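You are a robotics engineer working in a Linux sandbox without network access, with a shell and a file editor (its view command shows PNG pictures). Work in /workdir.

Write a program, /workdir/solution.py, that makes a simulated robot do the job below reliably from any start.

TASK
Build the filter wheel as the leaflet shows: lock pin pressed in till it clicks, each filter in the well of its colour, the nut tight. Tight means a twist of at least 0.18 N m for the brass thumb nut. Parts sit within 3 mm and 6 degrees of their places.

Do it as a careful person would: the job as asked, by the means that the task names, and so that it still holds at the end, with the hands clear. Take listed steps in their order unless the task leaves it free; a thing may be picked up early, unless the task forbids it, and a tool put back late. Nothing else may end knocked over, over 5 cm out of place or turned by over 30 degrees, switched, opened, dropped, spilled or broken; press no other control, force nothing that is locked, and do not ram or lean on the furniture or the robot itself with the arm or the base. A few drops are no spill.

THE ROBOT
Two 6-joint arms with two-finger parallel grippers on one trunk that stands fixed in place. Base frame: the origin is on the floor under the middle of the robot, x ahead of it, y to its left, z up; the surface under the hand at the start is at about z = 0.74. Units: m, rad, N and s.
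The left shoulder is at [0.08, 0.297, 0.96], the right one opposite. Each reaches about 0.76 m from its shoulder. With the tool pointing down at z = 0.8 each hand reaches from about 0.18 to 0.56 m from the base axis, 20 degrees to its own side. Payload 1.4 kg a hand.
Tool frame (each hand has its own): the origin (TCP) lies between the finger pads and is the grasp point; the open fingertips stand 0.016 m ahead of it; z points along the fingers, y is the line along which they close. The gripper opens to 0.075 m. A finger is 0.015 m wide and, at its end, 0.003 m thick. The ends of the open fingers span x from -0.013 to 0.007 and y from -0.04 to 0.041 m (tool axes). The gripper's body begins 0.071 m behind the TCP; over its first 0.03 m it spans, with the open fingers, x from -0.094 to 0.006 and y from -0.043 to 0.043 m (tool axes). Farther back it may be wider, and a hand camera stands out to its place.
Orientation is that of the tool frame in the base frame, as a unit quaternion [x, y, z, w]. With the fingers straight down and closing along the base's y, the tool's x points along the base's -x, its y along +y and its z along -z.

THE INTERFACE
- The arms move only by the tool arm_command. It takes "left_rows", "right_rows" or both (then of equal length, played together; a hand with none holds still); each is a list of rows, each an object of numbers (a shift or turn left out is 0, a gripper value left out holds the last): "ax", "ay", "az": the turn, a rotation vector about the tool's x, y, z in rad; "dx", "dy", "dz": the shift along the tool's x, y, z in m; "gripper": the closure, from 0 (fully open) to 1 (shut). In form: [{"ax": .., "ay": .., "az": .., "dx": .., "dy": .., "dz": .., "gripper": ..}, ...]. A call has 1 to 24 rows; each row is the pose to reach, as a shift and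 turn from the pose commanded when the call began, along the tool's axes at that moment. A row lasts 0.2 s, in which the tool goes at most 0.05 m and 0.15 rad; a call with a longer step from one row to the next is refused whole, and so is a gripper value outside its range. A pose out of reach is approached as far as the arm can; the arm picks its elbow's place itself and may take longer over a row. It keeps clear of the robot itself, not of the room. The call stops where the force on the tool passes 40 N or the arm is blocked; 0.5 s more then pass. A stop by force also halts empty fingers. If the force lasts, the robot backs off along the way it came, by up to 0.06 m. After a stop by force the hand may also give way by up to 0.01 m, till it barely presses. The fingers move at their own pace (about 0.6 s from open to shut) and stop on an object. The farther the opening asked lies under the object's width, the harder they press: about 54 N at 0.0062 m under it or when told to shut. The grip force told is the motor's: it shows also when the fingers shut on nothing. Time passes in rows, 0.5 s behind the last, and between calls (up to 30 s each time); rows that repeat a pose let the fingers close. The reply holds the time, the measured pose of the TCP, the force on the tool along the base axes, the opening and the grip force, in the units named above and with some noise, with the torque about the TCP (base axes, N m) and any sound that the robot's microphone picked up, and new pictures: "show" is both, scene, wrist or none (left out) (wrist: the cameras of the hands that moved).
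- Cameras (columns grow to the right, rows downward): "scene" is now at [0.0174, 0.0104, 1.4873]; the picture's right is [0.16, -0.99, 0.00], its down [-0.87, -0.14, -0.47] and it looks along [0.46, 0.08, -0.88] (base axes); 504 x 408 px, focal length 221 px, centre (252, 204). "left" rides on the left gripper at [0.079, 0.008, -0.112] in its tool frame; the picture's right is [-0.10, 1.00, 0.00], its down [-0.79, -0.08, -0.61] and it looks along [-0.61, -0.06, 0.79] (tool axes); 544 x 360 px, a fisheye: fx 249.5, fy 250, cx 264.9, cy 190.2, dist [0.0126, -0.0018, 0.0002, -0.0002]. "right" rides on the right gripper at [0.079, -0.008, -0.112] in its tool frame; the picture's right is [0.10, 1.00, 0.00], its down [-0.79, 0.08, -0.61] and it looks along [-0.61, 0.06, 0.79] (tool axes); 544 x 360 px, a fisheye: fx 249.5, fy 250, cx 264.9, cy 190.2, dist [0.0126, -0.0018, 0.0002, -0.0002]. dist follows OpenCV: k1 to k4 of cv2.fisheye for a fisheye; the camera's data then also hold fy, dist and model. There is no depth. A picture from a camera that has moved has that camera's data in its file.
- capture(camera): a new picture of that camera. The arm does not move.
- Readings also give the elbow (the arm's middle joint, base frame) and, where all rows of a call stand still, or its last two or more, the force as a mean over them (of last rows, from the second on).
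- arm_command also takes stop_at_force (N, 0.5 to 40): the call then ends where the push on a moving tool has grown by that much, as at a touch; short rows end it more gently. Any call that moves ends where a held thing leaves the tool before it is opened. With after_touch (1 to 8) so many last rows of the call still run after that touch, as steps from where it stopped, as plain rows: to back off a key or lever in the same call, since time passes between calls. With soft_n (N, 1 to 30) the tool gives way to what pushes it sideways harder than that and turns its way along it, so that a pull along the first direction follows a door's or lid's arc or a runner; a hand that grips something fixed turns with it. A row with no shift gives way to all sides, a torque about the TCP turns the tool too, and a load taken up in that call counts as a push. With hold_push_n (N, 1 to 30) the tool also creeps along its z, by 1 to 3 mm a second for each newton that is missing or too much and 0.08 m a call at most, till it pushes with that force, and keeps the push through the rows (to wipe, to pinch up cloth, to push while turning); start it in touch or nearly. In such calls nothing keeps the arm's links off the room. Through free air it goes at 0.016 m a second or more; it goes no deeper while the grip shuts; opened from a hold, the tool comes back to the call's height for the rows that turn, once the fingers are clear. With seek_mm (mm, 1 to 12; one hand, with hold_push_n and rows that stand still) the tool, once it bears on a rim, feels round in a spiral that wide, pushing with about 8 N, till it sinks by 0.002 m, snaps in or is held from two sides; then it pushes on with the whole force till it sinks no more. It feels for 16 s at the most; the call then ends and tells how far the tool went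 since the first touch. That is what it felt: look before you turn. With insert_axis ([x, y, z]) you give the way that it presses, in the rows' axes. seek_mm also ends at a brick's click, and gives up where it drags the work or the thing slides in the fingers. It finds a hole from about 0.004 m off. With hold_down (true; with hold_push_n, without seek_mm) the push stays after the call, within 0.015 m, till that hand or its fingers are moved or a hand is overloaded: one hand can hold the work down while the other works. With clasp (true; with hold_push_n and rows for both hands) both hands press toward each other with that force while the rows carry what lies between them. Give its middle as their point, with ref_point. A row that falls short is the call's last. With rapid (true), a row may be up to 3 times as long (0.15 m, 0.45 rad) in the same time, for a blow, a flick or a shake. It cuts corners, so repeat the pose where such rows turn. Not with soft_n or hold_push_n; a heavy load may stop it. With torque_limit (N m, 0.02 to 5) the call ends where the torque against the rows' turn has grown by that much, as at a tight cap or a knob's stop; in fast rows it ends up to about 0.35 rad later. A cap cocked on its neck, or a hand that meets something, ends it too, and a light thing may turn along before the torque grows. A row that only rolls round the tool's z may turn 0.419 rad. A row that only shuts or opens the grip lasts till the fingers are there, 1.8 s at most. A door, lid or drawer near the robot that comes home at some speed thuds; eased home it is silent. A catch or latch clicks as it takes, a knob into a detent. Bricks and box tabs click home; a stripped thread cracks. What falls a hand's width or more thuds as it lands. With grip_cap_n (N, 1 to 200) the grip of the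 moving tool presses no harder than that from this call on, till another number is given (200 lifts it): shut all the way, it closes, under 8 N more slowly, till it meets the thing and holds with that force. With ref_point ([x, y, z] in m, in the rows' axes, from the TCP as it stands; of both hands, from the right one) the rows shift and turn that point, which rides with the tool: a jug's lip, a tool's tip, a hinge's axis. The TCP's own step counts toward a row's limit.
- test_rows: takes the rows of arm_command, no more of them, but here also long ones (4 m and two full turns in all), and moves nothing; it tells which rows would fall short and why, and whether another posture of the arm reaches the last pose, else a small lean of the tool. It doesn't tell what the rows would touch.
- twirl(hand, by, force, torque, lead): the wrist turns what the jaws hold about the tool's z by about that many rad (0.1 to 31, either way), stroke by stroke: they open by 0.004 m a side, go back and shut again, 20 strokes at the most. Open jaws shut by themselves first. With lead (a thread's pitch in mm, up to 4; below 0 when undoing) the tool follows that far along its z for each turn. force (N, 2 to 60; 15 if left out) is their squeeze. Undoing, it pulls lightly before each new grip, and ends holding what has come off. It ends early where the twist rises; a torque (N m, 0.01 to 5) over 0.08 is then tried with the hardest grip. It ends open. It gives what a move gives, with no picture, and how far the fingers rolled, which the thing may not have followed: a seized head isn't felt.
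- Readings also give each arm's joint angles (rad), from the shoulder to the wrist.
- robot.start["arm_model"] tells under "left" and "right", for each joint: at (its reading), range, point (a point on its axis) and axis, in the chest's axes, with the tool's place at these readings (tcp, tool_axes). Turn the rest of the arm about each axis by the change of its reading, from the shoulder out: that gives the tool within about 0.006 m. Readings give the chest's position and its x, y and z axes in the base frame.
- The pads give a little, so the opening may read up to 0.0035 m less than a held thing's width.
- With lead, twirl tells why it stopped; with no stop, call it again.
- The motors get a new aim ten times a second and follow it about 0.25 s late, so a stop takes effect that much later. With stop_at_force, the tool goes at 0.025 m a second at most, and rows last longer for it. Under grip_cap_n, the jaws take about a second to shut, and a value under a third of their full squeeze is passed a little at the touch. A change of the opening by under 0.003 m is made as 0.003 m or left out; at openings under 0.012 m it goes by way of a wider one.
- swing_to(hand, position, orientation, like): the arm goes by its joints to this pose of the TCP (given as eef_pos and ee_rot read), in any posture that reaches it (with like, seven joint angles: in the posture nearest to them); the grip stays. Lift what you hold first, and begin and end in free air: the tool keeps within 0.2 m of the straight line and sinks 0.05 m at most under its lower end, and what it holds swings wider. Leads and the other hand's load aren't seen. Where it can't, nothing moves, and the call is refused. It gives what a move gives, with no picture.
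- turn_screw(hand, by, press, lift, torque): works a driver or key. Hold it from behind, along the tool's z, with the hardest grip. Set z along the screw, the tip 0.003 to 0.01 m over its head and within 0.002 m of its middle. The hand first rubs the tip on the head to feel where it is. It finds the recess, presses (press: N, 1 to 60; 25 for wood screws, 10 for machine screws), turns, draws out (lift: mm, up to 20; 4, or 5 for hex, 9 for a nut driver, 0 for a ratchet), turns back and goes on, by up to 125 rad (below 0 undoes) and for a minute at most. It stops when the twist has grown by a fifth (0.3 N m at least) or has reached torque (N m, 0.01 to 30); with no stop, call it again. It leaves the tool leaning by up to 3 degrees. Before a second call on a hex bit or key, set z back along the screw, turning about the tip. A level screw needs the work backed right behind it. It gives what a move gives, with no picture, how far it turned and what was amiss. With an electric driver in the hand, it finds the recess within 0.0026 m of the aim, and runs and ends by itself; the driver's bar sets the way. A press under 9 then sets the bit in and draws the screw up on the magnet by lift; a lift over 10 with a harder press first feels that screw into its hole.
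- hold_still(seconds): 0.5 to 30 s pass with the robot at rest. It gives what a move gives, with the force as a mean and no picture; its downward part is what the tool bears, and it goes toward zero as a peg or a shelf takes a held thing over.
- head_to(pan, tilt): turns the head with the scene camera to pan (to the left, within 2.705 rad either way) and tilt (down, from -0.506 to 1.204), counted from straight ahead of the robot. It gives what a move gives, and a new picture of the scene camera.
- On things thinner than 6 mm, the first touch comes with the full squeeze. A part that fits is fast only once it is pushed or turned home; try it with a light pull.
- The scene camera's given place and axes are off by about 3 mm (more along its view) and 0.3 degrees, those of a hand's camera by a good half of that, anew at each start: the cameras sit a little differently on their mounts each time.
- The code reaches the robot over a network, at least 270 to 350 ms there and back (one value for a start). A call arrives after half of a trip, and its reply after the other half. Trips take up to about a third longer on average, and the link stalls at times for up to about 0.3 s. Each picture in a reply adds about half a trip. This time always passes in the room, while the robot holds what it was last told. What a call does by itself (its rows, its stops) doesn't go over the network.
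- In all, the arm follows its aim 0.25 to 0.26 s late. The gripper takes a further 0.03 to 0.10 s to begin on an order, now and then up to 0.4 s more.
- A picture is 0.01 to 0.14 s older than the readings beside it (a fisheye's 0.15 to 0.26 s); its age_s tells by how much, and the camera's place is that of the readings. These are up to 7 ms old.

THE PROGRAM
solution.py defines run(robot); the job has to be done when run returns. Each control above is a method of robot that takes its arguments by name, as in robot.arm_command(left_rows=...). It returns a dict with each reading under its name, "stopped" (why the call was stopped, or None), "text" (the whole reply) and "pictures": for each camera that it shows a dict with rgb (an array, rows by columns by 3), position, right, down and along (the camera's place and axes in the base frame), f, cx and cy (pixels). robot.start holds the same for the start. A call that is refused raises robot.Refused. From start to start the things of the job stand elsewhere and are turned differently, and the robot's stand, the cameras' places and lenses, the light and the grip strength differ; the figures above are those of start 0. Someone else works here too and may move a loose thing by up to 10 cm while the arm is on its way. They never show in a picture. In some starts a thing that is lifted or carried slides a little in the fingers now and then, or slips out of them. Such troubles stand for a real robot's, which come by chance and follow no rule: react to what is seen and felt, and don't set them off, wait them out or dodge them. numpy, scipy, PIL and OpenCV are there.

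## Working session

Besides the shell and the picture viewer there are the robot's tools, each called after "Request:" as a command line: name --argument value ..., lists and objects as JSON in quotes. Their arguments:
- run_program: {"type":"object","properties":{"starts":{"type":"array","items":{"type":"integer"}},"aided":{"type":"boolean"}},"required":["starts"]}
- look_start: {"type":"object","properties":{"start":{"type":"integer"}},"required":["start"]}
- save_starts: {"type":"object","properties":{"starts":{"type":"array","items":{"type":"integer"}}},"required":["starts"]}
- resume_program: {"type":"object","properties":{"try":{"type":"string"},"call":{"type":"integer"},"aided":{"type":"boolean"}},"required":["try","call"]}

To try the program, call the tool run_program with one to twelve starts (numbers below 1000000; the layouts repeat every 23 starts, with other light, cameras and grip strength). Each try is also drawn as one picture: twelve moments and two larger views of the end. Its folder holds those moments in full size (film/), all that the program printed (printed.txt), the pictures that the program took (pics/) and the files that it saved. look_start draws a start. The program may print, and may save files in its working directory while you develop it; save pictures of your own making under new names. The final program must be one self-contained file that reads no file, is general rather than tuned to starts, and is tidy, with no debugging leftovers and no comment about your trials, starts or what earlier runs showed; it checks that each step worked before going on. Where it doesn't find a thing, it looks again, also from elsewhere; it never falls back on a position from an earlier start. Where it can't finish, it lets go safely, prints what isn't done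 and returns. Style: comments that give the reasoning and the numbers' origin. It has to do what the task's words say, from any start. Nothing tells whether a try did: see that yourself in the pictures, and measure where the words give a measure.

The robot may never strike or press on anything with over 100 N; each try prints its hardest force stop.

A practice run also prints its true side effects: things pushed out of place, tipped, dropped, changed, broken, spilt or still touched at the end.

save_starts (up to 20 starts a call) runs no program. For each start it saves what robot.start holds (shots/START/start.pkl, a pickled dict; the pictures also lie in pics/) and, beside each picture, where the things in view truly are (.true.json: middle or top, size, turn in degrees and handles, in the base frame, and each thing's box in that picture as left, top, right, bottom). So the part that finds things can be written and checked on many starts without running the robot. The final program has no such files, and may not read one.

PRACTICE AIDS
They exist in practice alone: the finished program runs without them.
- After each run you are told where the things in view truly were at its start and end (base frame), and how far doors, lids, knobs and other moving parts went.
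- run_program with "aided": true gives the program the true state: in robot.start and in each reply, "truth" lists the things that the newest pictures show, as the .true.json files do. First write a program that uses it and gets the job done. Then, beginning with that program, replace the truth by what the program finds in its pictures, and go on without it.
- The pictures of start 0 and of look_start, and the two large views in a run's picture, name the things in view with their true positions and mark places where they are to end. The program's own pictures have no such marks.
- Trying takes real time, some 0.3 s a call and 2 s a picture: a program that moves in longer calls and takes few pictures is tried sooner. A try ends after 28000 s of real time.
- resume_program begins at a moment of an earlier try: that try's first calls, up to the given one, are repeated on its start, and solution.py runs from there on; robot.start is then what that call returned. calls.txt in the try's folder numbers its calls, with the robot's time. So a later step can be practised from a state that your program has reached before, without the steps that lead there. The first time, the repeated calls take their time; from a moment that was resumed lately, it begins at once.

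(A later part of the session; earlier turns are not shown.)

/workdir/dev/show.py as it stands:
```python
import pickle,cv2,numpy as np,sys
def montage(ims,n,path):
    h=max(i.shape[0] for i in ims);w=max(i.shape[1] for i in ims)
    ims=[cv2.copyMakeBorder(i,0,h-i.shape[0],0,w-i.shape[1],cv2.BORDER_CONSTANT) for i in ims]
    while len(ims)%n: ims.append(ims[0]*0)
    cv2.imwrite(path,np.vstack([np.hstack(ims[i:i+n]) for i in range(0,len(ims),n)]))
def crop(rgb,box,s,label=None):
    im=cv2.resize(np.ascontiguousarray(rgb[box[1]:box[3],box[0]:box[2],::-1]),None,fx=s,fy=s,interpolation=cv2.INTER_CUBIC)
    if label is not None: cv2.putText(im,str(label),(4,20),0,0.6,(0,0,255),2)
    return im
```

```bash
cd /workdir && cat src/b_shapes.py; grep STEP runs/039_start37/log.txt | head; cat dev/dv.py
```

```text
# ---------------------------------------------------------------- shapes
#
# Sizes are in mm, each part with its origin in the middle of its underside. They are the
# parts' own, as measured with the hand cameras. Colours are linear RGB over the table's.

BLACK, GREY, STEEL = (0.05, 0.05, 0.05), (0.38, 0.4, 0.46), (1.3, 1.33, 1.4)
WHITE, BRASS, SLATE = (1.9, 1.95, 2.05), (0.6, 0.36, 0.04), (0.115, 0.125, 0.155)
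GLOW, DARK = (1.7, 1.5, 0.7), (0.08, 0.08, 0.08)
TINTS = {'purple': (0.4, 0.13, 0.85), 'blue': (0.085, 0.31, 1.25), 'green': (0.07, 0.65, 0.19),
         'yellow': (1.6, 1.18, 0.06), 'orange': (1.6, 0.48, 0.07), 'red': (1.18, 0.08, 0.075)}
# In the hand's shadow these may be brighter or darker than the table: only their outlines tell.
PALE = ('diffuser', 'washer')
# The wells lie on a 52 mm circle, at these angles from the turret's tab.
WELLS = {name: polar(52 * MM, angle * DEG) for name, angle in
         dict(purple=210, blue=150, green=90, yellow=30, orange=330, red=270).items()}
WINDOW = np.array([0, -52, 38]) * MM
SOCKET = np.array([88, 0, 38]) * MM


class Tube:
    """An upright cylinder, perhaps with holes (x, y, radius) right through it."""

    def __init__(self, colour, radius, low, high, at=(0, 0), bore=0, holes=(), bevel=0.0,
                 edges='top foot wall bore'):
        self.colour, self.edges = np.array(colour), edges.split()
        self.radius, self.low, self.high, self.bevel = np.array([radius, low, high, bevel]) * MM
        self.at, self.bore = np.array([*at[:2], 0]) * MM, bore * MM
        self.holes = [np.array(hole) * MM for hole in ([(*at[:2], bore)] if bore else holes)]
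        self.middle = self.at + EZ * (self.low + self.high) / 2
        self.span = np.hypot(self.radius, (self.high - self.low) / 2)

    @staticmethod
    def chord(origin, rays, x, y, radius):
        """Where rays enter and leave an endless upright cylinder (NaN for a miss)."""
        offset, flat = origin[:2] - (x, y), rays[:, :2]
        a, b = np.sum(flat * flat, axis=1) + 1e-12, flat @ offset
        square = b * b - a * (offset @ offset - radius ** 2)
        root = np.sqrt(np.where(square > 0, square, np.nan))
        return (-b - root) / a, (-b + root) / a

    def hit(self, origin, rays):
        """Distance along each ray (inf for a miss) and the surface's normal there."""
        faces = (np.array([[self.low], [self.high]]) - origin[2]) / (rays[:, 2] + 1e-12)
        enter, leave = self.chord(origin, rays, *self.at[:2], self.radius)
        near, far = np.maximum(enter, faces.min(0)), np.minimum(leave, faces.max(0))
        outward = (origin + near[:, None] * rays - self.at) * [1, 1, 0] / self.radius
        normals = np.where((near > enter)[:, None], -np.sign(rays[:, 2:]) * EZ, outward)
        for hole in self.holes:
            enter, leave = self.chord(origin, rays, *hole)
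            inside = (enter < near) & (near < leave)
            near = np.where(inside, leave, near)
            normals[inside] = -0.8 * EZ     # little light gets into a hole
        return np.where((near < far) & (near > 0), near, np.inf), normals

    def curves(self, step):
        """Edges as (points, tangents, outward directions, radius of rounding)."""
        rims = (('top', self.radius - self.bevel, self.high - self.bevel, 1, 1, self.bevel),
                ('foot', self.radius - self.bevel, self.low + self.bevel, 1, -1, self.bevel),
                ('bore', self.bore, self.high, -1, 1, 0))
        for name, radius, z, out, up, rounding in rims:
            if name in self.edges and radius > 0:
                count = int(np.clip(2 * np.pi * radius / step, 8, 80))
                angles = (np.arange(count) + 0.5) * 2 * np.pi / count
                radial = np.c_[np.cos(angles), np.sin(angles), 0 * angles]
                yield self.at + radius * radial + z * EZ, np.cross(EZ, radial), unit(out * radial + up * EZ), rounding
        if 'wall' in self.edges:
            for sense in (1, -1):
                yield line(self.at + (self.low + self.bevel) * EZ,
                           self.at + (self.high - self.bevel) * EZ, step, None, self.radius, sense)

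    def gap(self, points):
        """Distance of points from the solid, holes not counted; negative inside."""
        out = np.linalg.norm((points - self.at)[:, :2], axis=1) - self.radius
        up = np.maximum(self.low - points[:, 2], points[:, 2] - self.high)
        return np.hypot(np.maximum(out, 0), np.maximum(up, 0)) + np.minimum(np.maximum(out, up), 0)


def line(a, b, step, outward, rounding, sense=1):
    count = int(np.clip(np.linalg.norm(b - a) / step, 1, 30))
    points = a + np.outer((np.arange(count) + 0.5) / count, b - a)
    tangents = np.tile(sense * unit(b - a), (count, 1))
    return points, tangents, None if outward is None else np.tile(outward, (count, 1)), rounding


class Block:
    """A convex solid: all points with normal . point <= offset for each (normal, offset)."""

    def __init__(self, colour, planes, middle, span, lines=()):
        planes = np.array(planes, float)
        planes /= np.linalg.norm(planes[:, :3], axis=1, keepdims=True)
        self.colour, self.normals, self.offsets = np.array(colour), planes[:, :3], planes[:, 3] * MM
        self.middle, self.span, self.lines = np.array(middle) * MM, span * MM, lines

    def hit(self, origin, rays):
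        slope = rays @ self.normals.T + 1e-12
        reach = (self.offsets - self.normals @ origin) / slope
        entries = np.where(slope < 0, reach, -np.inf)
        near, far = entries.max(1), np.where(slope > 0, reach, np.inf).min(1)
        return np.where((near < far) & (near > 0), near, np.inf), self.normals[entries.argmax(1)]

    def curves(self, step):
        for a, b, outward, rounding in self.lines:
            yield line(np.array(a) * MM, np.array(b) * MM, step, unit(np.array(outward, float)), rounding * MM)

    def gap(self, points):
        beyond = points @ self.normals.T - self.offsets
        return beyond.max(1)


def box(colour, low, high, rounding=None):
    """An upright box; with a radius of rounding its twelve edges can be fitted to a picture."""
    low, high = np.array(low, float), np.array(high, float)
    middle, half, lines = (low + high) / 2, (high - low) / 2, []
    if rounding is not None:
        for axis, signs in itertools.product(range(3), itertools.product((-1, 1), repeat=2)):
            outward, along = np.insert(signs, axis, 0), np.eye(3)[axis] * (half[axis] - 2 * rounding)
            centre = middle + outward * (half - rounding)
            lines.append((centre - along, centre + along, outward, rounding))
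    planes = np.vstack([np.c_[np.eye(3), high], -np.c_[np.eye(3), low]])
    return Block(colour, planes, middle, np.linalg.norm(half), lines)


def cell(tint):
    """A black ring with a coloured band, and glass at both ends."""
    return [Tube(BLACK, 15.95, 0, 14.8, bevel=0.3),
            Tube(tint, 15.96, 5, 10.8, edges='top'),
            Tube(tint, 13.05, -0.1, 15.1, edges='top foot')]


def leaflet():
    """An A3 sheet that leans back by 30 degrees, with its pictures as dark patches."""
    up, back = np.array([0.5, 0, 0.866]), np.array([0.866, 0, -0.5])

    def patch(shade, left, right, low, high, proud=0.3, deep=0):
        planes = [(*up, high), (*-up, -low), (*EY, -left), (*-EY, right), (*-back, proud), (*back, deep)]
        middle = up * (low + high) / 2 - EY * (left + right) / 2
        return Block((shade,) * 3, planes, middle, np.hypot(right - left, high - low) / 2 + deep)

    return [patch(1.4, -212, 212, 0, 303, proud=0, deep=6),
            patch(0.2, -145, -60, 22, 72), patch(0.25, 62, 142, 9, 74),
            patch(0.5, -190, -120, 105, 148), patch(0.55, -102, 199, 92, 130),
            patch(0.15, -194, -117, 193, 237), patch(0.5, -93, 172, 190, 232),
            patch(0.6, -206, 0, 272, 292)]


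SHAPES = {
    'floor': [box((np.nan,) * 3, (-1500, -1500, -2), (0, 1500, -1))],   # masks what lies off the table
    'leaflet': leaflet(),
    'lamp': [box(SLATE, (-100, -88, 1.4), (104, 88, 38), rounding=4),
             Tube(STEEL, 22.1, 38, 41, at=WINDOW / MM, bore=18.5, edges='top'),
             Tube(GLOW, 18.5, 38, 38.2, at=WINDOW / MM, edges=''),
             Tube(WHITE, 8.85, 38, 51, at=SOCKET / MM, bore=3.1, edges='top wall bore'),
             Tube(SLATE, 5, 38, 86, edges=''),
             Tube(GREY, 3, 86, 104, edges='')],
    'turret': [Tube(GREY, 78, 0.4, 4.2, holes=[(*well[:2] / MM, 14) for well in WELLS.values()],
                    edges='top foot'),
               Tube(GREY, 10.5, 0.4, 4.1, at=SOCKET / MM, bore=3.5, edges='top foot'),
               Tube(GREY, 15, 4.2, 34, bore=5.5, edges='top wall bore'),
               *[Tube(TINTS[name], 20.4, 4.2, 9, at=well / MM, bore=16.5, edges='top foot bore')
                 for name, well in WELLS.items()]],
    'collar': [Tube(BRASS, 12, 0, 14, bore=5.5, bevel=0.3, edges='top foot wall')],
    'diffuser': [Tube(WHITE, 17.7, 0, 11.9, edges='top')],
    'pin': [Tube(TINTS['red'], 7, 14, 34, bevel=0.8), Tube(GREY, 2.5, 0, 14, edges='wall')],
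    'holder': [Tube(SLATE, 24, 0, 2.5, edges='top foot'), Tube(SLATE, 20, 2.5, 20, bore=3.6, edges='top wall bore')],
    **{name: cell(tint) for name, tint in TINTS.items()},
    'keeper': [Tube(BLACK, 39.1, 0, 2, bore=15.5, edges='top foot'), Tube(BLACK, 19.5, 2, 14, bore=15.5)],
    'washer': [Tube(WHITE, 17.85, 0, 10, bore=3.4, edges='top bore')],
    'nut': [Tube(BRASS, 14.1, 4, 15, bore=3.1, bevel=0.3, edges='top wall bore'),
            Tube(BRASS, 8.5, 0, 4, bore=3.1, edges='')],
}

# Where test_rows says that a hand meets the robot's body, with 20 mm to spare.
TRUNK = box(DARK, (-300, -500, 0), (175, 500, 865))

# The diameter that the jaws take, and from where to where along the axis; how far above the part's
# underside the fingers must end, to clear the rims around its seat (mm); its weight (N).
Grip = namedtuple('Grip', 'width low high clear weight')
GRIPS = {name: Grip(*np.array(sizes) * MM, weight) for name, (*sizes, weight) in dict(
    collar=(24, 0, 14, 2, 0.4), diffuser=(35.4, 0, 12, 4, 0.15), turret=(30, 4, 34, 12, 2.6),
    pin=(14, 14, 34, 17, 0.05), keeper=(39, 2, 14, 3.5, 0.2), washer=(35.7, 0, 10, 1, 0.25),
    nut=(28, 4, 15, 5, 0.6), **dict.fromkeys(TINTS, (32, 0, 15, 6, 0.35))).items()}
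TWINS = [('collar', 'nut'), ('diffuser', 'washer'), tuple(TINTS)]     # parts of like shape


def waist(name):
    return (GRIPS[name].low + GRIPS[name].high) / 2 * EZ


def axis_of(yaw, tilt):
    return rot(yaw * EZ) @ rot(-tilt * EY) @ EZ


def underside(name, tilt):
    """How far a tilted part reaches below the middle of its gripped length."""
    return max(solid.radius * abs(np.sin(tilt)) + (waist(name)[2] - z) * np.cos(tilt)
               for solid in SHAPES[name] for z in (solid.low, solid.high))


def hand_shape(opening):
    """The two wedge fingers and the gripper's body, in the tool's axes."""
    solids, half = [], opening / 2 / MM
    for s in (-1, 1):
        common = [(1, 0, 0, 6.6), (0, -s, 0, -half), (0, 0, 1, 16.8), (0, 0, -1, 75),
                  (-1, 0, 0.895, 19.3), (0, s, 0, half + 24)]
        corners = [(-34, 1.1, -16.5), (-6.9, -0.5, 13.8), (6, 0, 16.85), (6.6, 2.7, 17.1),
                   (6.65, 7.67, -11.2), (6.8, 20.4, -42)]
        corners = [(x, s * (half + y), z) for x, y, z in corners]
        outline = [(a, b, out, 0) for a, b, out in
                   zip(corners, corners[1:], [(0, -s, 0), (0, -s, 0), EZ, (0, s, 0), (0, s, 0)])]
        middle = (-30, s * (half + 10), -35)
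        solids += [Block(DARK, common + [(0, s, 0.176, half + 5.7)], middle, 70, outline),
                   Block(DARK, common + [(0, s, 0.412, half + 3.1)], middle, 70)]
    # The body is marked as of unknown colour, which masks it in the pictures.
    return solids + [box((np.nan,) * 3, (-94, -max(half + 30, 55), -200), (9, max(half + 30, 55), -57))]

STEP collar #3 err [-9.  5. -0.]
STEP collar #57 err [-9.  5. -1.]
STEP diffuser #74 err [-9.  6. -1.]
STEP turret #97 err [-9.  5. -1.]
STEP pin #118 err [-8.  6. -1.]
STEP pin #154 err [-8.  5. -1.]
STEP pin #178 err [-9.  6. -3.]
STEP purple #192 err [-9.  4. -1.]
STEP blue #211 err [-9.  4. -2.]
STEP blue #221 err [-8.  4. -2.]
import sys,pickle,time; sys.path.insert(0,'/workdir/dev')
from core import *
from show import montage
np.set_printoptions(linewidth=200,suppress=True,precision=2)
NAMES={'filter viewer lamp':'lamp','filter turret':'turret','brass collar':'collar','opal diffuser':'diffuser','lock pin':'pin','pin holder':'holder','keeper ring':'keeper','thick washer':'washer','brass thumb nut':'nut',**{c+' filter cell':c for c in TINTS}}
def truth(T):
    o={}
    for t in T:
        if t['name'] in NAMES:
            n=NAMES[t['name']]; c=np.array(t['centre'],float)
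            if n=='turret': c=c-polar(.01,t['yaw']*DEG)
            if n=='lamp': c=c-polar(.002,t['yaw']*DEG)
            o[n]=dict(c=c,yaw=t['yaw'],tilt=t['tilt'],z=t['foot_top_z'])
    return o
MID=dict(lamp=52,turret=17,collar=7,diffuser=6,pin=17,holder=10,keeper=7,washer=5,nut=7.5,**{c:8 for c in TINTS})
def centre(b): return b.point(MID[b.name]*MM*EZ)
def overlay(W,view,rgb,s=2,label=None):
    im=cv2.resize(np.ascontiguousarray(rgb[...,::-1]),None,fx=s,fy=s,interpolation=cv2.INTER_CUBIC)
    scene=W.scene(view)
    for k,(b,_,_) in enumerate(scene):
        if b.name in('floor','leaflet'): continue
        o=view.edges(scene,k)
        if len(o[0])<6: continue
        _,miss,trust=view.measure(b,*o,1.5)
        p,R=b.pose()
        for u,m,t in zip(view.project(p+o[0]@R.T),miss,trust):
            c=(255,0,0) if t<.3 else (0,255,0) if abs(m)<.6 else (0,0,255)
            x,y=np.round((u+.5)*s-.5).astype(int); cv2.circle(im,(int(x),int(y)),1 if s>2 else 0,c,-1)
    if label: cv2.putText(im,str(label),(4,20),0,0.6,(0,0,255),2)
    return im
class Log:
    """Wraps the robot: logs every call, keeps the truth and the pictures."""
    def __init__(s,robot):
        s.r=robot; s.f=open('log.txt','a'); s.start=robot.start; s.Refused=robot.Refused; s.T=truth(robot.start.get('truth') or []); s.n=0; s.rec=[]
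    def say(s,*a): print(*a,file=s.f,flush=True)
    def __getattr__(s,name):
        fn=getattr(s.r,name)
        def call(**kw):
            r=fn(**kw); s.n+=1
            if isinstance(r,dict):
                s.now=truth(r.get('truth') or []); s.T.update(s.now)
                txt=' | '.join(l for l in r['text'].split('\n') if l.strip() and 'joints allow' not in l and not l.startswith(('left_','right_','chest','head pan','t:','truth','pictures')))
                o={k:(len(v) if k.endswith('rows') else v) for k,v in kw.items()}
                side='left' if 'left_rows' in kw or kw.get('hand')=='left' else 'right'
                o.pop('show',0); o.pop('insert_axis',0); o.pop('position',0); o.pop('orientation',0); o.pop('like',0); o.pop('hand',0)
                s.say('  #%d'%s.n,name.replace('arm_command',''),*['%s=%s'%(k.replace('_rows',''),v) for k,v in o.items()],'t',r.get('t'),'F',r.get(side+'_ft_force'),'open',r.get(side+'_opening'),r.get(side+'_finger_force'),'STOP %s'%r['stopped'] if r.get('stopped') else '',txt[:600])
            return r
        return call
def lay_truth(W,T):
    for n,b in W.parts.items():
        if n in T: W.lay(b,T[n]["c"]*[1,1,0]-(polar(.007,T[n]["yaw"]*DEG) if n=="pin" else 0),T[n]["yaw"]*DEG,90*DEG*(n=="pin"))
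class X:
    """Experiment harness."""
    def __init__(s,robot):
        s.robot=Log(robot); s.say=s.robot.say; s.W=World(robot.start); s.arms=[Arm(s.robot,s.W,k) for k in('left','right')]; s.P=s.W.parts; s.lamp=s.P['lamp']
    def note(s,tag=''):
        a=s.arm; r=a.reply; s.robot.rec.append((tag,a.side,a.aim.copy(),a.hand.q.copy(),r.get(a.side+'_mean force') or r[a.side+'_ft_force'],r[a.side+'_ft_torque'])); pickle.dump(s.robot.rec,open('rec.pkl','wb'))
    def begin(s):
        for a in s.arms: a.park()
        v=s.W.head_view(s.robot.head_to(pan=.15,tilt=1.0)['pictures']['scene']); s.W.find_table_edge(v); lay_truth(s.W,s.robot.T); s.W.observe(v)
    def err(s,n): return ((centre(s.P[n])-s.robot.T[n]['c'])*1e3).round(1)
    def rel(s,n,seat=np.zeros(3)):
        T=s.robot.T; return (rot(-T['lamp']['yaw']*DEG*EZ)@(T[n]['c']-T['lamp']['c']*[1,1,0]-TABLE*EZ-MID[n]*MM*EZ)*1e3-seat*1e3).round(1),T[n]['tilt'],round(wrap((T[n]['yaw']-T['lamp']['yaw'])*DEG)/DEG),'' if n in s.robot.now else 'old'
    def pick(s,name,seat,how=None):
        part=s.P[name]; w=GRIPS[name][0]*MM; say=s.say
        arm,lean,y0,y1=how or plan(s.arms,part,s.lamp.point(seat)); say('PICK',name,arm.side,lean/DEG,y0/DEG,y1/DEG)
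        if getattr(s,'arm',arm) is not arm: s.arm.park()
        s.arm,s.lean,s.y1,s.part,s.seat,s.w=arm,lean,y1,part,seat,w
        def at(up):
            p,R=grip_pose(name,part.pose()[0],y0,lean); return p+up*EZ,R
        arm.travel(*at(.06),opening=w+2*PLAY,look=True); say('seen',{k:round(float(v),2) for k,v in arm.seen.items()},s.err(name))
        arm.move(*at(.025),look=True); say(s.err(name),(arm.hand.pose()[0]-at(.025)[0])*1e3)
        arm.send(arm.easing(*at(0))); say(s.err(name),(arm.hand.pose()[0]-at(0)[0])*1e3)
        arm.send([arm.aim]*4,opening=0,look=True); say('closed',s.err(name),(arm.hand.pose()[0]-at(0)[0])*1e3)
        part.attach(arm.hand,spreads(.5,.5,.5,.5)); part.loose=spreads(2,2,3,3)
        arm.move(*at(.03),look=True); say('lifted',arm.seen.get(name),s.err(name),s.robot.T[name]['tilt'],part.pose()[1][:2,2]/DEG,'in hand',part.local()[0]*1e3)
    def to(s,up,side=np.zeros(3)):
        p,R=s.part.local(); R1=attitude(s.y1,s.lean); R1=rot(np.cross(R1@R[:,2],EZ))@R1
        return s.lamp.point(s.seat+side)+up*EZ-R1@p,R1
    def off(s): return ((s.part.pose()[0]-s.lamp.point(s.seat))@s.lamp.pose()[1]*1e3).round(1)
    def tell(s,tag): s.note(tag); s.say(tag,'bel',s.off(),'true',*s.rel(s.part.name,s.seat),'agr %.2f'%s.arm.seen.get(s.part.name,-1))
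    def seek(s,mm=4,n=10,look=True):
        a=s.arm; r=a.send([a.aim]*1,look=look,seek_mm=mm,hold_push_n=n,insert_axis=(-EZ@a.hand.pose()[1]).tolist()); a.aim=a.hand.q.copy(); return r
    def insert(s,rim,hover=None):
        a=s.arm; a.travel(*s.to(hover or rim+.018),look=True); s.tell('hover')
        a.send(a.easing(*s.to(rim+.010)),look=True); s.tell('low')
        u=a.pushing(a.hand.q,EZ)-a.hand.q; lag=a.aim-a.hand.q; wt=u@lag/(u@u); s.say('weight %.2f'%wt,lag*1e3,(lag-wt*u)*1e3)
        for k in range(5):
            deep=max(rim-.008,0); rows=[q+wt*u for q in a.easing(*s.to(rim+.0005))]; q=a.joints(*s.to(deep)); end=a.pushing(q,(wt-2.5)*EZ)
            a.send(rows+[rows[-1]+(end-rows[-1])*f for f in(.2,.4,.6,.8,1)],look=True); s.tell(' try %d'%k)
            if s.off()[2]<(rim-min(rim/2,.004))*1e3: break
            a.move(*s.to(rim+.012),stride=.01,look=True); s.tell(' up')
        if deep>0:
            a.send(a.paced(a.straight(a.hand.pose(),s.to(0))+[a.pushing(a.joints(*s.to(0)),-2.5*EZ)],.008),look=True); s.tell(' down')
        a.send([a.hand.q.copy()])
    def save(s):
        r=s.robot; s.robot=s.say=None
        for a in s.arms: a.robot=None
        pickle.dump((s,r.T),open('ck%d.pkl'%r.n,'wb')); s.hook(r)
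    def hook(s,r):
        s.robot=r; s.say=r.say
        for a in s.arms: a.robot=r
    @staticmethod
    def load(robot,path):
        s,T=pickle.load(open(path,'rb')); r=Log(robot); r.T={**T,**r.T}; r.now={}; r.n=int(path.split('ck')[-1][:-4]); s.hook(r); return s
    def release(s,parent=None,play=.008):
        a=s.arm; s.part.attach(parent or s.lamp,spreads(.5,.5,.5,.5)); a.send([a.aim]*3,opening=s.w+play,look=True); s.tell('opened')
        p,R=a.hand.pose(); a.move(p+.06*EZ,R,look=True); s.tell('left')

def guarded(fn):
    def run(robot):
        import traceback
        try: fn(robot)
        except Exception: open('log.txt','a').write(traceback.format_exc()); print('EXC')
    return run
```

```bash
cd /workdir && cat src/c_vision.py
```

```text
# ---------------------------------------------------------------- what is where
#
# One Kalman filter holds the errors of all poses: parts, cameras, and the arms' joints. The
# pictures then place the parts relative to the real fingers, whatever the motors read.

class Belief:
    def __init__(self):
        self.x, self.P = np.zeros(0), np.zeros((0, 0))

    def add(self, spread):
        slot = np.arange(len(spread)) + len(self.x)
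        self.x, self.P = np.pad(self.x, (0, len(slot))), np.pad(self.P, (0, len(slot)))
        self.loosen(slot, spread)
        return slot

    def loosen(self, slot, spread):
        self.P[slot, slot] += np.square(spread)

    def fade(self, slot, keep, spread):
        """Keep only a share of what is known about these errors."""
        self.x[slot] *= keep
        self.P[slot] *= np.reshape(keep, (-1, 1))
        self.P[:, slot] *= keep
        self.loosen(slot, np.sqrt(1 - np.square(keep)) * spread)

    def solve(self, prior, H, miss, weight):
        """One Gauss-Newton step on the measurements and the prior; gives the new covariance."""
        weighted = H.T * weight
        P = np.linalg.solve(np.eye(len(prior)) + self.P @ weighted @ H, self.P)
        self.x = prior + P @ (weighted @ (miss + H @ (self.x - prior)))
        return (P + P.T) / 2


def spreads(side, up, tilt, turn):
    """Standard deviations of a pose, from mm and degrees."""
    return np.array([side * MM, side * MM, up * MM, tilt * DEG, tilt * DEG, turn * DEG])


class Frame:
    """A pose relative to a parent frame (None: the base), with six errors in the belief."""

    def __init__(self, belief, parent, p, R, spread):
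        self.belief, self.slot = belief, belief.add(np.zeros(6))
        self.put(parent, p, R, spread)

    def put(self, parent, p, R, spread):
        self.parent, self.p, self.R = parent, np.array(p, float), R
        self.belief.fade(self.slot, np.zeros(6), spread)

    def local(self):
        error = self.belief.x[self.slot]
        return self.p + error[:3], rot(error[3:]) @ self.R

    def pose(self):
        p, R = self.local()
        if self.parent is None:
            return p, R
        origin, axes = self.parent.pose()
        return origin + axes @ p, axes @ R

    def point(self, offset):
        p, R = self.pose()
        return p + R @ offset

    def jacobian(self, at):
        """How each error shifts (rows 0-2) and turns (3-5) a point that rides on this frame."""
        if self.parent is None:
            J, axes = np.zeros((6, len(self.belief.x))), np.eye(3)
        else:
            J, axes = self.parent.jacobian(at), self.parent.pose()[1]
        J[:3, self.slot[:3]] = J[3:, self.slot[3:]] = axes
        J[:3, self.slot[3:]] = -skew(at - self.pose()[0]) @ axes
        return J

    def attach(self, parent, spread):
        """From now on ride on another frame, from the present pose and with what is known of it."""
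        (p, R), (origin, axes) = self.pose(), parent.pose()
        change = np.eye(len(self.belief.x))
        change[self.slot] = np.kron(np.eye(2), axes.T) @ (self.jacobian(p) - parent.jacobian(p))
        self.belief.P = change @ self.belief.P @ change.T
        self.belief.x[self.slot] = 0
        self.parent, self.p, self.R = parent, axes.T @ (p - origin), axes.T @ R
        self.belief.loosen(self.slot, spread)


class Body(Frame):
    """A part: a frame with a shape."""

    def __init__(self, belief, name):
        super().__init__(belief, None, np.zeros(3), np.eye(3), np.zeros(6))
        self.name, self.solids, self.known = name, SHAPES[name], False
        self.middle = self.solids[0].middle
        self.span = max(np.linalg.norm(s.middle - self.middle) + s.span for s in self.solids)
        self.loose = np.zeros(6)        # how it can get out of place where it is now


class Hand:
    """The true pose of a tool. The arm's mount is off a little, and each joint is off from its
    reading by a constant, by a sag that goes with its load, and by a rest that changes as the
    arm moves (play, mostly)."""

    OFFSET = np.array([12, 18, 18, 45, 30, 50]) * 1e-3      # the 2 to 6 degrees sit in the wrist
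    SAG = np.array([0, 0.4, 1.8, 8, 1, 0]) * 1e-3           # rad per N m of Chain.loads
    REST = np.array([2.5, 1.5, 2.5, 2.5, 1.5, 1.5]) * 1e-3
    name = 'hand'

    def __init__(self, belief, start, side):
        self.belief, self.side, self.chain = belief, side, Chain(start, side)
        self.slot = belief.add(np.r_[self.OFFSET, 0.5 * self.SAG + 5e-4, self.REST])
        self.mount = Frame(belief, None, self.chain.shoulder, np.eye(3),
                           np.array([10 * MM, 4 * MM, 4 * MM, 0.005, 0.015, 0]))
        # At the start the tool's pose is known from the arm's model, to more digits than it reads.
        self.q, self.push, picture = self.chain.home, np.zeros(6), start['pictures'][side]
        self.lens_at = self.chain.tool.T @ (picture['position'] - self.chain.tcp)
        self.lens_axes = self.chain.tool.T @ camera_axes(picture)
        self.camera = Frame(belief, self, self.lens_at, self.lens_axes, spreads(1.6, 1.8, 0.15, 0.15))
        self.middle, self.span = np.array([-0.02, 0, -0.03]), 0.2
        self.read(start)

    def read(self, reply, aim=None):
        # Angles and quaternion come rounded to about 0.1 degrees; a picture's axes are finer.
        picture = (reply.get('pictures') or {}).get(self.side)
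        angles = np.array(reply[self.side + '_joint angles'])[Chain.JOINTS]
        R = camera_axes(picture) @ self.lens_axes.T if picture else self.chain.forward(angles)[1]
        q = self.chain.inverse(np.array(reply[self.side + '_eef_pos']), R, bend=0)[0]
        keep = np.full(6, np.exp(-np.linalg.norm(q - self.q) / 1.0))
        keep[0] *= np.exp(-abs(q[0] - self.q[0]) / 0.01)    # the base joint has play both ways
        # What a joint lags behind its aim, beyond its friction, is a push, and that bends the arm too.
        lag = np.zeros(6) if aim is None else aim - q
        push = Chain.STIFF * (lag - np.clip(lag, -abs(Chain.STICK), abs(Chain.STICK)))
        self.belief.fade(self.slot[12:], keep * np.exp(-np.linalg.norm(push - self.push) / 5), self.REST)
        self.q, self.push, self.torque = q, push, self.chain.loads(q) - push
        self.opening = reply[self.side + '_opening']
        self.solids = hand_shape(self.opening)

    def error(self, torque):
        offset, sag, rest = self.belief.x[self.slot].reshape(3, 6)
        return offset + (self.SAG + sag) * torque + rest

    def pose_at(self, q, torque=None):
        p, R = self.chain.forward(q + self.error(self.chain.loads(q) if torque is None else torque))[:2]
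        origin, axes = self.mount.pose()
        return origin + axes @ (p - self.chain.shoulder), axes @ R

    def pose(self):
        return self.pose_at(self.q, self.torque)

    def joints_for(self, p, R):
        """The joint readings at which the tool truly has this pose, and their margin."""
        origin, axes = self.mount.pose()
        q, margin = self.chain.inverse(self.chain.shoulder + (p - origin) @ axes, axes.T @ R)
        q = q - self.error(self.chain.loads(q))
        return q, min(margin, np.min(q - self.chain.low), np.min(self.chain.high - q))

    def jacobian(self, at):
        joints = self.chain.forward(self.q + self.error(self.torque))[2]
        joints[:3] -= skew(at - self.pose()[0]) @ joints[3:]
        J = self.mount.jacobian(at)
        J[:, self.slot] = np.hstack([joints, joints * self.torque, joints])
        return J


def camera_axes(picture):
    axes = np.array([picture['right'], picture['down'], picture['along']], float).T
    return Rotation.from_matrix(axes).as_matrix()


def cast(scene, eye, rays):
    """Trace rays into a list of (body, place, axes): distance, colour, and index of the body."""
    depth, colour = np.full(len(rays), np.inf), np.ones((len(rays), 3))
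    owner = np.full(len(rays), -1)
    for k, (body, p, R) in enumerate(scene):
        origin, local = (eye - p) @ R, rays @ R
        if not passing(origin, local, body).size:
            continue
        for solid in body.solids:
            some = passing(origin, local, solid)
            if some.size:
                reach, normals = solid.hit(origin, local[some])
                first = reach < depth[some]
                some = some[first]
                depth[some], owner[some] = reach[first], k
                colour[some] = np.outer(np.interp(normals[first] @ R[2], (-1, 0, 1), (0.1, 0.35, 1)), solid.colour)
    return depth, colour, owner


def passing(origin, rays, thing):
    """Which rays pass through a thing's bounding sphere."""
    offset = thing.middle - origin
    square = offset @ offset - thing.span ** 2
    return np.flatnonzero(rays @ offset > (np.sqrt(square) if square > 0 else -np.inf))


def sample(image, pixels, how=cv2.INTER_LINEAR):
    return cv2.remap(image, pixels.astype(np.float32), None, how, borderMode=cv2.BORDER_REPLICATE)


def blur(image, sigma):
    return cv2.GaussianBlur(image, (0, 0), sigma)


def features(colour):
    """Log brightness and two log colour ratios: a shadow or a colour cast only shifts them."""
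    mix = np.array([[1, 1, 1], [2.5, -2.5, 0], [1.25, 1.25, -2.5]]).T / 3
    floor = 0.05 + 0.08 * colour.max(-1, keepdims=True)
    return (np.log(colour + floor) @ mix).astype(np.float32)


def outlines(image):
    """The direction of each edge as a doubled angle, of a length that goes to 1 with its contrast.
    Metal may be brighter or darker than what is behind it; this is the same either way."""
    slopes = (cv2.Sobel(image, cv2.CV_32F, *order, scale=1 / 8) for order in ((1, 0), (0, 1)))
    gx, gy = (slope - blur(slope, 2) for slope in slopes)       # a shadow's even slope is no edge
    xx, yy, xy = (blur(np.sum(term, axis=2), 0.7) for term in (gx * gx, gy * gy, gx * gy))
    return np.dstack([xx - yy, 2 * xy]) / (xx + yy + 0.025 ** 2)[..., None]


class View:
    """A picture, and the frame of the camera that took it."""

    def __init__(self, picture, camera):
        self.camera, self.lens = camera, Lens(picture)
        # Blur mixes light, not its code, so edges are measured in linear light.
        light = (np.asarray(picture['rgb'], np.float32) / 255) ** 2.2
        self.size = np.array(light.shape[1::-1])
        # The table is the largest bright surface; its colour serves as white.
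        flat = light[::4, ::4].reshape(-1, 3)
        ranked = flat[np.argsort(flat.sum(1))]
        white = np.median(ranked[int(0.7 * len(flat)):int(0.95 * len(flat))], axis=0)
        self.light = light / white
        self.features = features(self.light)

    def project(self, points):
        p, R = self.camera.pose()
        return self.lens.project((points - p) @ R)

    def rays(self, pixels):
        return self.lens.rays(pixels) @ self.camera.pose()[1].T

    def inside(self, pixels):
        ok = np.all((pixels > 3) & (pixels < self.size - 4), axis=-1)
        if self.lens.bend is not None:      # the fisheye's corners are black
            ok &= np.linalg.norm(pixels - self.lens.centre, axis=-1) < 258
        return ok

    def slopes(self, points):
        """Pixels per metre at these points: one 2 x 3 matrix each."""
        moved = self.project(points[:, None] + np.vstack([np.zeros(3), 1e-5 * np.eye(3)]))
        return (moved[:, 1:] - moved[:, :1]).transpose(0, 2, 1) / 1e-5

    def sensitivity(self, body, points, slopes):
        """How the belief's errors move points of a body along directions of the picture."""
        origin = body.pose()[0]
        relative = body.jacobian(origin) - self.camera.jacobian(origin)
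        return np.hstack([slopes, np.cross(points - origin, slopes)]) @ relative

    def template(self, scene, k, absent=False):
        """Render the scene's k-th body, and what rides on it, with a rim of its surroundings;
        or, if absent, the same patch without it.

        Gives the pixel grid, features, weights, and the share of the body that can be seen."""
        body, p, R = scene[k]
        eye = self.camera.pose()[0]
        ring = np.array([polar(1.15 * body.span, angle * DEG) for angle in range(15, 360, 30)])
        middle = p + R @ body.middle
        toward = unit(middle - eye)
        across = unit(np.cross(toward, self.camera.pose()[1][:, 0]))
        outline = self.project(middle + ring[:, :2] @ [across, np.cross(toward, across)])
        low, high = np.maximum(outline.min(0) - 3, -30), np.minimum(outline.max(0) + 3, self.size + 30)
        if np.any(high - low < 6) or toward @ self.camera.pose()[1][:, 2] < 0:
            return None
        step = max(1, int(np.ceil(max(high - low) / 64)))
        grid = np.stack(np.meshgrid(*[np.arange(int(a), b, step) for a, b in zip(low, high)]), -1)
        rays = self.rays(grid.reshape(-1, 2))
        _, colour, owner = cast(scene, eye, rays)
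        owner = owner.reshape(grid.shape[:2])
        usable = self.inside(grid) & ~np.isnan(colour[:, 0]).reshape(owner.shape)
        riders = [i for i, thing in enumerate(scene) if i == k or getattr(thing[0], 'parent', None) is body]
        own = np.isin(owner, riders) & usable
        whole = np.sum(cast(scene[k:k + 1], eye, rays)[2] == 0)
        if own.sum() < 12:
            return None
        rim = 2 * int(np.clip(0.15 * np.sqrt(own.sum()), 2, 4)) + 1
        weight = cv2.dilate(own.astype(np.uint8), np.ones((rim, rim))) * usable
        hand = np.isin(owner, [i for i, thing in enumerate(scene) if thing[0].name == 'hand'])
        weight *= 1 - cv2.dilate(hand.astype(np.uint8), np.ones((3, 3)))
        if absent:
            colour = cast([thing for i, thing in enumerate(scene) if i not in riders], eye, rays)[1]
        looks = features(blur(np.nan_to_num(colour, nan=0.1).reshape(*owner.shape, 3), 0.7))
        return grid, looks, weight.astype(np.float32), own.sum() / whole

    def evidence(self, scene, k):
        """Other things may look like the k-th body: only what it explains beyond them counts."""
        drawn = [self.template(scene, k, absent) for absent in (False, True)]
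        present, absent = (self.match(*d[:3], 2)[0].max() if d else 0 for d in drawn)
        return present - max(absent, 0) ** 2

    def match(self, grid, looks, weight, reach, shaded=True):
        """Agreement (-1 to 1) of a template with the picture, for each shift up to reach px."""
        step = grid[0, 1, 0] - grid[0, 0, 0]
        count = int(np.ceil(reach / step))
        spans = [grid[0, 0, i] + step * np.arange(-count, grid.shape[1 - i] + count) for i in (0, 1)]
        patch = sample(blur(self.features, 0.4 * step) if step > 1 else self.features,
                       np.stack(np.meshgrid(*spans), -1))
        weight = weight / (weight.sum() + 1e-6)

        def mean(image, kernel=weight):
            return cv2.matchTemplate(image, kernel, cv2.TM_CCORR)

        def likeness(seen, drawn, level=0.0):
            power = mean(np.sum(seen ** 2, axis=2)) - level + np.sum(weight * np.sum(drawn ** 2, axis=2))
            return 2 * mean(seen, drawn * weight[..., None]) / (power + 1e-3)
< truncated lines 314-432 >
... a level over the table: a list of Finds."""
        eye, top = view.camera.pose()[0], self.table.pose()[0]
        p, R = self.resting(part.name, level * EZ, 0, tilt)
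        height = top[2] + (level if part.name == 'leaflet' else (p + R @ part.middle)[2])
        turns = part.name in ('lamp', 'turret') or np.sin(tilt) > 0.5
        yaws = (np.arange(-18, 19, 3) if part.name == 'leaflet' else np.arange(0, 360, 10 if turns else 360)) * DEG
        around = [thing for thing in self.scene(view) if thing[0] is not part and thing[0] not in self.riders(part)]

        def staged(place, yaw, others=()):
            p, R = self.resting(part.name, np.r_[place[:2], level], yaw, tilt)
            riders = [(body, p + top + R @ body.local()[0], R @ body.local()[1]) for body in self.riders(part)]
            return [(part, p + top, R), *riders, *(around if level else others)]

        def free(place):
            return self.room(np.r_[place[:2], height][None], part, *self.riders(part))[0]

        def peaks(place, drawn, reach, count):
            agreement, shifts = view.match(*drawn[:3], reach)
            tops = (agreement == cv2.dilate(agreement, np.ones((5, 5)))) & (agreement > 0.25)
            order = np.argsort(-agreement[tops])[:count]
            rays = view.rays(view.project(np.array([*place[:2], height])) + shifts[tops][order])
            return zip(agreement[tops][order], eye + rays * (height - eye[2]) / rays[:, 2:])

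        # A part looks much the same over a tile that is a quarter of its distance wide.
        tile = 0.25 * np.linalg.norm(np.r_[(low + high) / 2, height] - eye)
        counts = np.ceil((high - low) / tile).astype(int)
        rough = []
        for index in np.ndindex(*counts):
            place = low + (np.array(index) + 0.5) * (high - low) / counts
            drawn = [d for d in (view.template(staged(place, yaw), 0) for yaw in yaws[::3]) if d is not None]
            drawn = [d for d in drawn if d[0].shape == drawn[0][0].shape]
            if drawn:
                blend = drawn[0][0], np.mean([d[1] for d in drawn], 0), np.max([d[2] for d in drawn], 0)
                scale = np.abs(view.slopes(np.array([[*place, height]]))[0, :, :2]).sum(1).max()
                rough += [(score, spot) for score, spot in peaks(place, blend, 0.55 * tile * scale, 4)
                          if np.all((spot[:2] > low) & (spot[:2] < high))]
        found, tried = [], []
        for _, spot in sorted(rough, key=lambda entry: -entry[0]):
            fresh = all(np.linalg.norm(spot - old) > min(part.span, 0.06) for old in tried)
            if len(tried) < (4 if part.span > 0.06 else 14) and fresh and free(spot) > 0:
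                tried.append(spot)
                drawn = [(view.template(staged(spot, yaw, around), 0), yaw) for yaw in yaws]
                fits = [Find(score, np.r_[place[:2], level], yaw, tilt) for d, yaw in drawn if d and d[3] > 0.4
                        for score, place in peaks(spot, d, 0.12 * np.ptp(d[0][0, :, 0]) + 2, 1)]
                if fits:
                    best = max(fits, key=lambda fit: fit.score)
                    found.append(best._replace(score=view.evidence(staged(best.place, best.yaw, around), 0)))
        # It has to lie clear of the other things, and on top of something.
        return sorted((find for find in found if free(find.place) > 2 * MM
                       and (not level or self.room((find.place + top)[None], part)[0] < 8 * MM)),
                      key=lambda find: -find.score)

    def riders(self, part):
        return [body for body in self.parts.values() if body.parent is part and body.known]

    def search(self, view, part, centre, reach):
        """Look for a part around a point, also fallen over or lying on the lamp; best Find first."""
        tilts = dict(lamp=[0], turret=[0], keeper=[0], pin=[90], nut=[0, 90, 180]).get(part.name, [0, 90])
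        lamp, places = self.parts['lamp'], [(0.0, centre[:2] - reach, centre[:2] + reach)]
        if lamp.known and part is not lamp:
            low = np.maximum(centre[:2] - reach, lamp.pose()[0][:2] - 0.11)
            high = np.minimum(centre[:2] + reach, lamp.pose()[0][:2] + 0.11)
            levels = [38 * MM] + [level for name, level in (('turret', 59 * MM), ('keeper', 74 * MM))
                                  if self.parts[name].parent is lamp]
            places += [(level, low, high) for level in levels if np.all(high > low)]
        return sorted((find for (level, low, high), tilt in itertools.product(places, tilts)
                       for find in self.candidates(view, part, low, high, tilt * DEG, level)),
                      key=lambda find: -find.score)

    def shows(self, view, part):
        """How strongly (up to 1) a picture shows the part where it is believed to be."""
        scene = self.scene(view)
        return view.evidence(scene, [thing[0] for thing in scene].index(part))

    def identify(self, view, part):
        """Which loose part this is: cells differ in colour, the washer from the diffuser by its bore."""
        names = [name for name in next((group for group in TWINS if part.name in group), [part.name])
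                 if name == part.name or self.parts[name].parent is not self.parts['lamp']]
        scene = self.scene(view)
        drawn = view.template(scene, [thing[0] for thing in scene].index(part))
        if drawn and part.name in TINTS:
            chroma = np.linalg.norm(drawn[1][..., 1:], axis=2) * drawn[2]
            hue = np.median(sample(view.features, drawn[0])[chroma > 0.8 * chroma.max(), 1:], axis=0)
            return max(names, key=lambda name: unit(features(np.array(TINTS[name]))[1:]) @ hue)
        if drawn and 'washer' in names and len(names) > 1 and abs(part.pose()[1][2, 2]) > 0.9:
            face = crown(part) + np.stack(np.meshgrid(np.arange(-12, 13), np.arange(-12, 13), 0), -1)[:, :, 0] * MM
            shade = blur(sample(view.features, view.project(face))[..., 0], 1)
            pit = cv2.morphologyEx(shade, cv2.MORPH_BLACKHAT, np.ones((11, 11)))[7:-7, 7:-7].max()
            return 'washer' if pit > 0.4 else 'diffuser'
        return part.name

    def exchange(self, part, twin):
        """Two parts have been taken for each other."""
        for field in ('slot', 'parent', 'p', 'R', 'known', 'loose'):
            mine, theirs = getattr(part, field), getattr(twin, field)
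            setattr(part, field, theirs)
            setattr(twin, field, mine)

    def face_pin(self, view):
        """The pin's head looks alike both ways round; turn it to where the shaft's streaks show."""
        pin = self.parts['pin']
        middle, axis = pin.point(waist('pin')), pin.pose()[1][:, 2]
        across = unit(np.cross(axis, middle - view.camera.pose()[0]))
        along, aside = np.meshgrid(np.linspace(13, 21, 9) * MM, np.linspace(-5, 5, 21) * MM)

        def streaks(way):
            pixels = view.project(middle + along[..., None] * way + aside[..., None] * across)
            steps = np.diff(np.median(sample(view.features, pixels)[..., 0], axis=1))
            return np.abs(steps).sum() - abs(steps.sum())       # a plain edge counts for nothing

        if streaks(axis) > streaks(-axis):
            p, R = pin.local()
            pin.put(pin.parent, p + 2 * R @ waist('pin'), R @ rot(np.pi * EX), spreads(1, 1, 1, 3))

    def find_table_edge(self, view):
        """The table's front edge is the step from dark to bright that runs along the base's y."""
        x, y = np.meshgrid(np.arange(0.12, 0.5, 0.002), np.arange(-0.25, 0.45, 0.01))
        ground = sample(view.light, view.project(np.dstack([x, y, np.full_like(x, TABLE)])))
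        profile = np.median(np.minimum(ground.mean(2), 1.0), axis=0)
        edge = x[0, 2 + np.argmax(profile[4:] - profile[:-4])]
        self.lay(self.parts['floor'], np.array([edge + 5 * MM, 0, 0]), 0)

    def survey(self, view):
        """Find the parts not yet known anywhere within the arms' reach."""
        if not self.parts['floor'].known:
            self.find_table_edge(view)
        low, high = np.array([self.parts['floor'].p[0] - 0.01, -0.5]), np.array([0.85, 0.75])
        for name in ('lamp', 'turret', 'leaflet'):
            part = self.parts[name]
            found = [] if part.known else self.candidates(view, part, low, high)
            if found and found[0].score > (0.25 if name == 'leaflet' else 0.45):
                self.lay(part, *found[0][1:])
        small = [part for part in self.parts.values() if not part.known and part.span < 0.06]
        for _ in range(2):      # a faint part stands out once the spots of the others are taken
            self.share_out(view, [part for part in small if not part.known], low, high)
        self.observe(view)
        for part in small:
            if part.known and part.name in TINTS:
                self.exchange(part, self.parts[self.identify(view, part)])

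    def share_out(self, view, wanted, low, high):
        """The small parts resemble each other, so the spots found are assigned to them as a whole."""
        spots, offers = [], {}
        for i, part in enumerate(wanted):
            for find in self.candidates(view, part, low, high, 90 * DEG * (part.name == 'pin')):
                if find.score > 0.45:
                    near = [j for j, spot in enumerate(spots) if np.linalg.norm(spot - find.place) < 16 * MM]
                    spots += [] if near else [find.place]
                    offers.setdefault((i, near[0] if near else len(spots) - 1), find)
        worth = np.zeros((len(wanted), len(spots)))
        for pair, find in offers.items():
            worth[pair] = find.score ** 3
        for pair in zip(*linear_sum_assignment(-worth)):
            if pair in offers:
                self.lay(wanted[pair[0]], *offers[pair][1:])

    def room(self, points, *apart):
        """How far each point is from the nearest known thing, those named left out."""
        room = np.full(len(points), np.inf)
        centre = points.mean(0)
        extent = np.linalg.norm(points - centre, axis=1).max()
        for body, p, R in self.scene():
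            near = np.linalg.norm(p + R @ body.middle - centre) < body.span + extent + 0.05
            if near and body not in apart and body.name != 'floor':
                local = (points - p) @ R
                room = np.minimum(room, np.min([solid.gap(local) for solid in body.solids], axis=0))
        return room

    def clearance(self, p, R, spheres, *apart):
        """Least distance of spheres on a tool with this pose from the robot, the table and the things."""
        points = p + spheres[:, :3] @ R.T
        room = [self.room(points, *apart), TRUNK.gap(points), points[:, 2] - self.table.pose()[0][2]]
        return np.min(room - spheres[:, 3])

    def spot(self, view, scene, k):
        """Match the scene's k-th body near its place. Gives the agreement, the sensitivities of
        its place in the picture, its miss there, and that miss's spread in px; or None."""
        body, p, R = scene[k]
        drawn = view.template(scene, k)
        if drawn is None or drawn[3] < 0.3:
            return None
        centre = (p + R @ body.middle)[None]
        H = view.sensitivity(body, np.repeat(centre, 2, 0), view.slopes(centre)[0])
        doubt = 3 * np.sqrt(np.linalg.eigvalsh(H @ self.belief.P @ H.T)[-1]) + 4
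        reach = min(doubt + 0.5 * np.linalg.norm(H[:, body.slot] * body.loose), 70)
        agreement, shifts = view.match(*drawn[:3], reach, shaded=body.name not in PALE)
        # Things mostly stay put: a match far from the expected place has to be clearly better.
        merit = agreement + 0.1 * np.exp(-np.sum(shifts ** 2, axis=2) / doubt ** 2)
        best = np.unravel_index(merit.argmax(), merit.shape)
        step = shifts[0, 1, 0] - shifts[0, 0, 0]
        return agreement[best], H, shifts[best], 0.6 * step + 0.1 * np.linalg.norm(shifts[best]) + 0.3

    def observe(self, view):
        """Bring the belief into line with a picture.

        Gives each part's agreement with it, for the parts that should be in plain view."""
        belief, scene = self.belief, self.scene(view)
        agreements, spotted = {}, {}
        for k, (body, _, _) in enumerate(scene):
            found = None if body.name in ('hand', 'floor', 'leaflet') else self.spot(view, scene, k)
            if found:
                agreements[body.name] = found[0]
                if found[0] > (0.65 if body.parent is view.camera.parent else 0.5):
                    spotted[body] = found[1:]
        self.sort_out(spotted)
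        prior = belief.x.copy()
        if spotted:
            H, miss, sigma = (np.concatenate([entry[i] * np.ones((2, 1) if i == 0 else 2)
                                              for entry in spotted.values()]) for i in range(3))
            belief.solve(prior, H, miss, sigma ** -2.0)
        hand = view.camera.parent
        bodies = list(spotted) + [body for body, _, _ in scene if hand in (body, getattr(body, 'parent', 0))]
        P = belief.P
        for reaches in ((6, 4.5), (3.5, 2.5), (2, 1.5)):
            scene, rims = self.scene(view), {}
            for k, (body, _, _) in enumerate(scene):
                if body in bodies:
                    outline = view.edges(scene, k)
                    if len(outline[0]) >= 6:
                        rims[body] = outline
            for reach in reaches if rims else ():
                rows = []
                for body, outline in rims.items():
                    H, miss, trust = view.measure(body, *outline, reach)
                    # The errors along one outline hang together: it counts as 12 to 30 points.
                    share = min(1, (30 if body.span > 0.06 else 12) / len(miss))
                    rows.append((H, miss, share * trust / (0.3 ** 2 + (0.9 * miss / reach) ** 2)))
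                P = belief.solve(prior, *map(np.concatenate, zip(*rows)))
        belief.P = P
        return agreements

    def sort_out(self, spotted):
        """A part found where the others don't allow it has been moved: free its place."""
        freed = []
        while spotted:
            bodies = list(spotted)
            H = np.vstack([spotted[body][0] for body in bodies])
            miss = np.concatenate([spotted[body][1] for body in bodies])
            noise = np.repeat([spotted[body][2] ** 2 for body in bodies], 2)
            inverse = np.linalg.inv(H @ self.belief.P @ H.T + np.diag(noise))
            pull = (inverse @ miss).reshape(-1, 2)
            odd = [v @ np.linalg.solve(inverse[2 * i:2 * i + 2, 2 * i:2 * i + 2], v) for i, v in enumerate(pull)]
            if max(odd) < 11:       # chi-square with two degrees of freedom, 99.6 %
                return
            body = bodies[int(np.argmax(odd))]
            if body in freed:
                del spotted[body]
            else:
                freed.append(body)
                self.belief.loosen(body.slot, body.loose)
```

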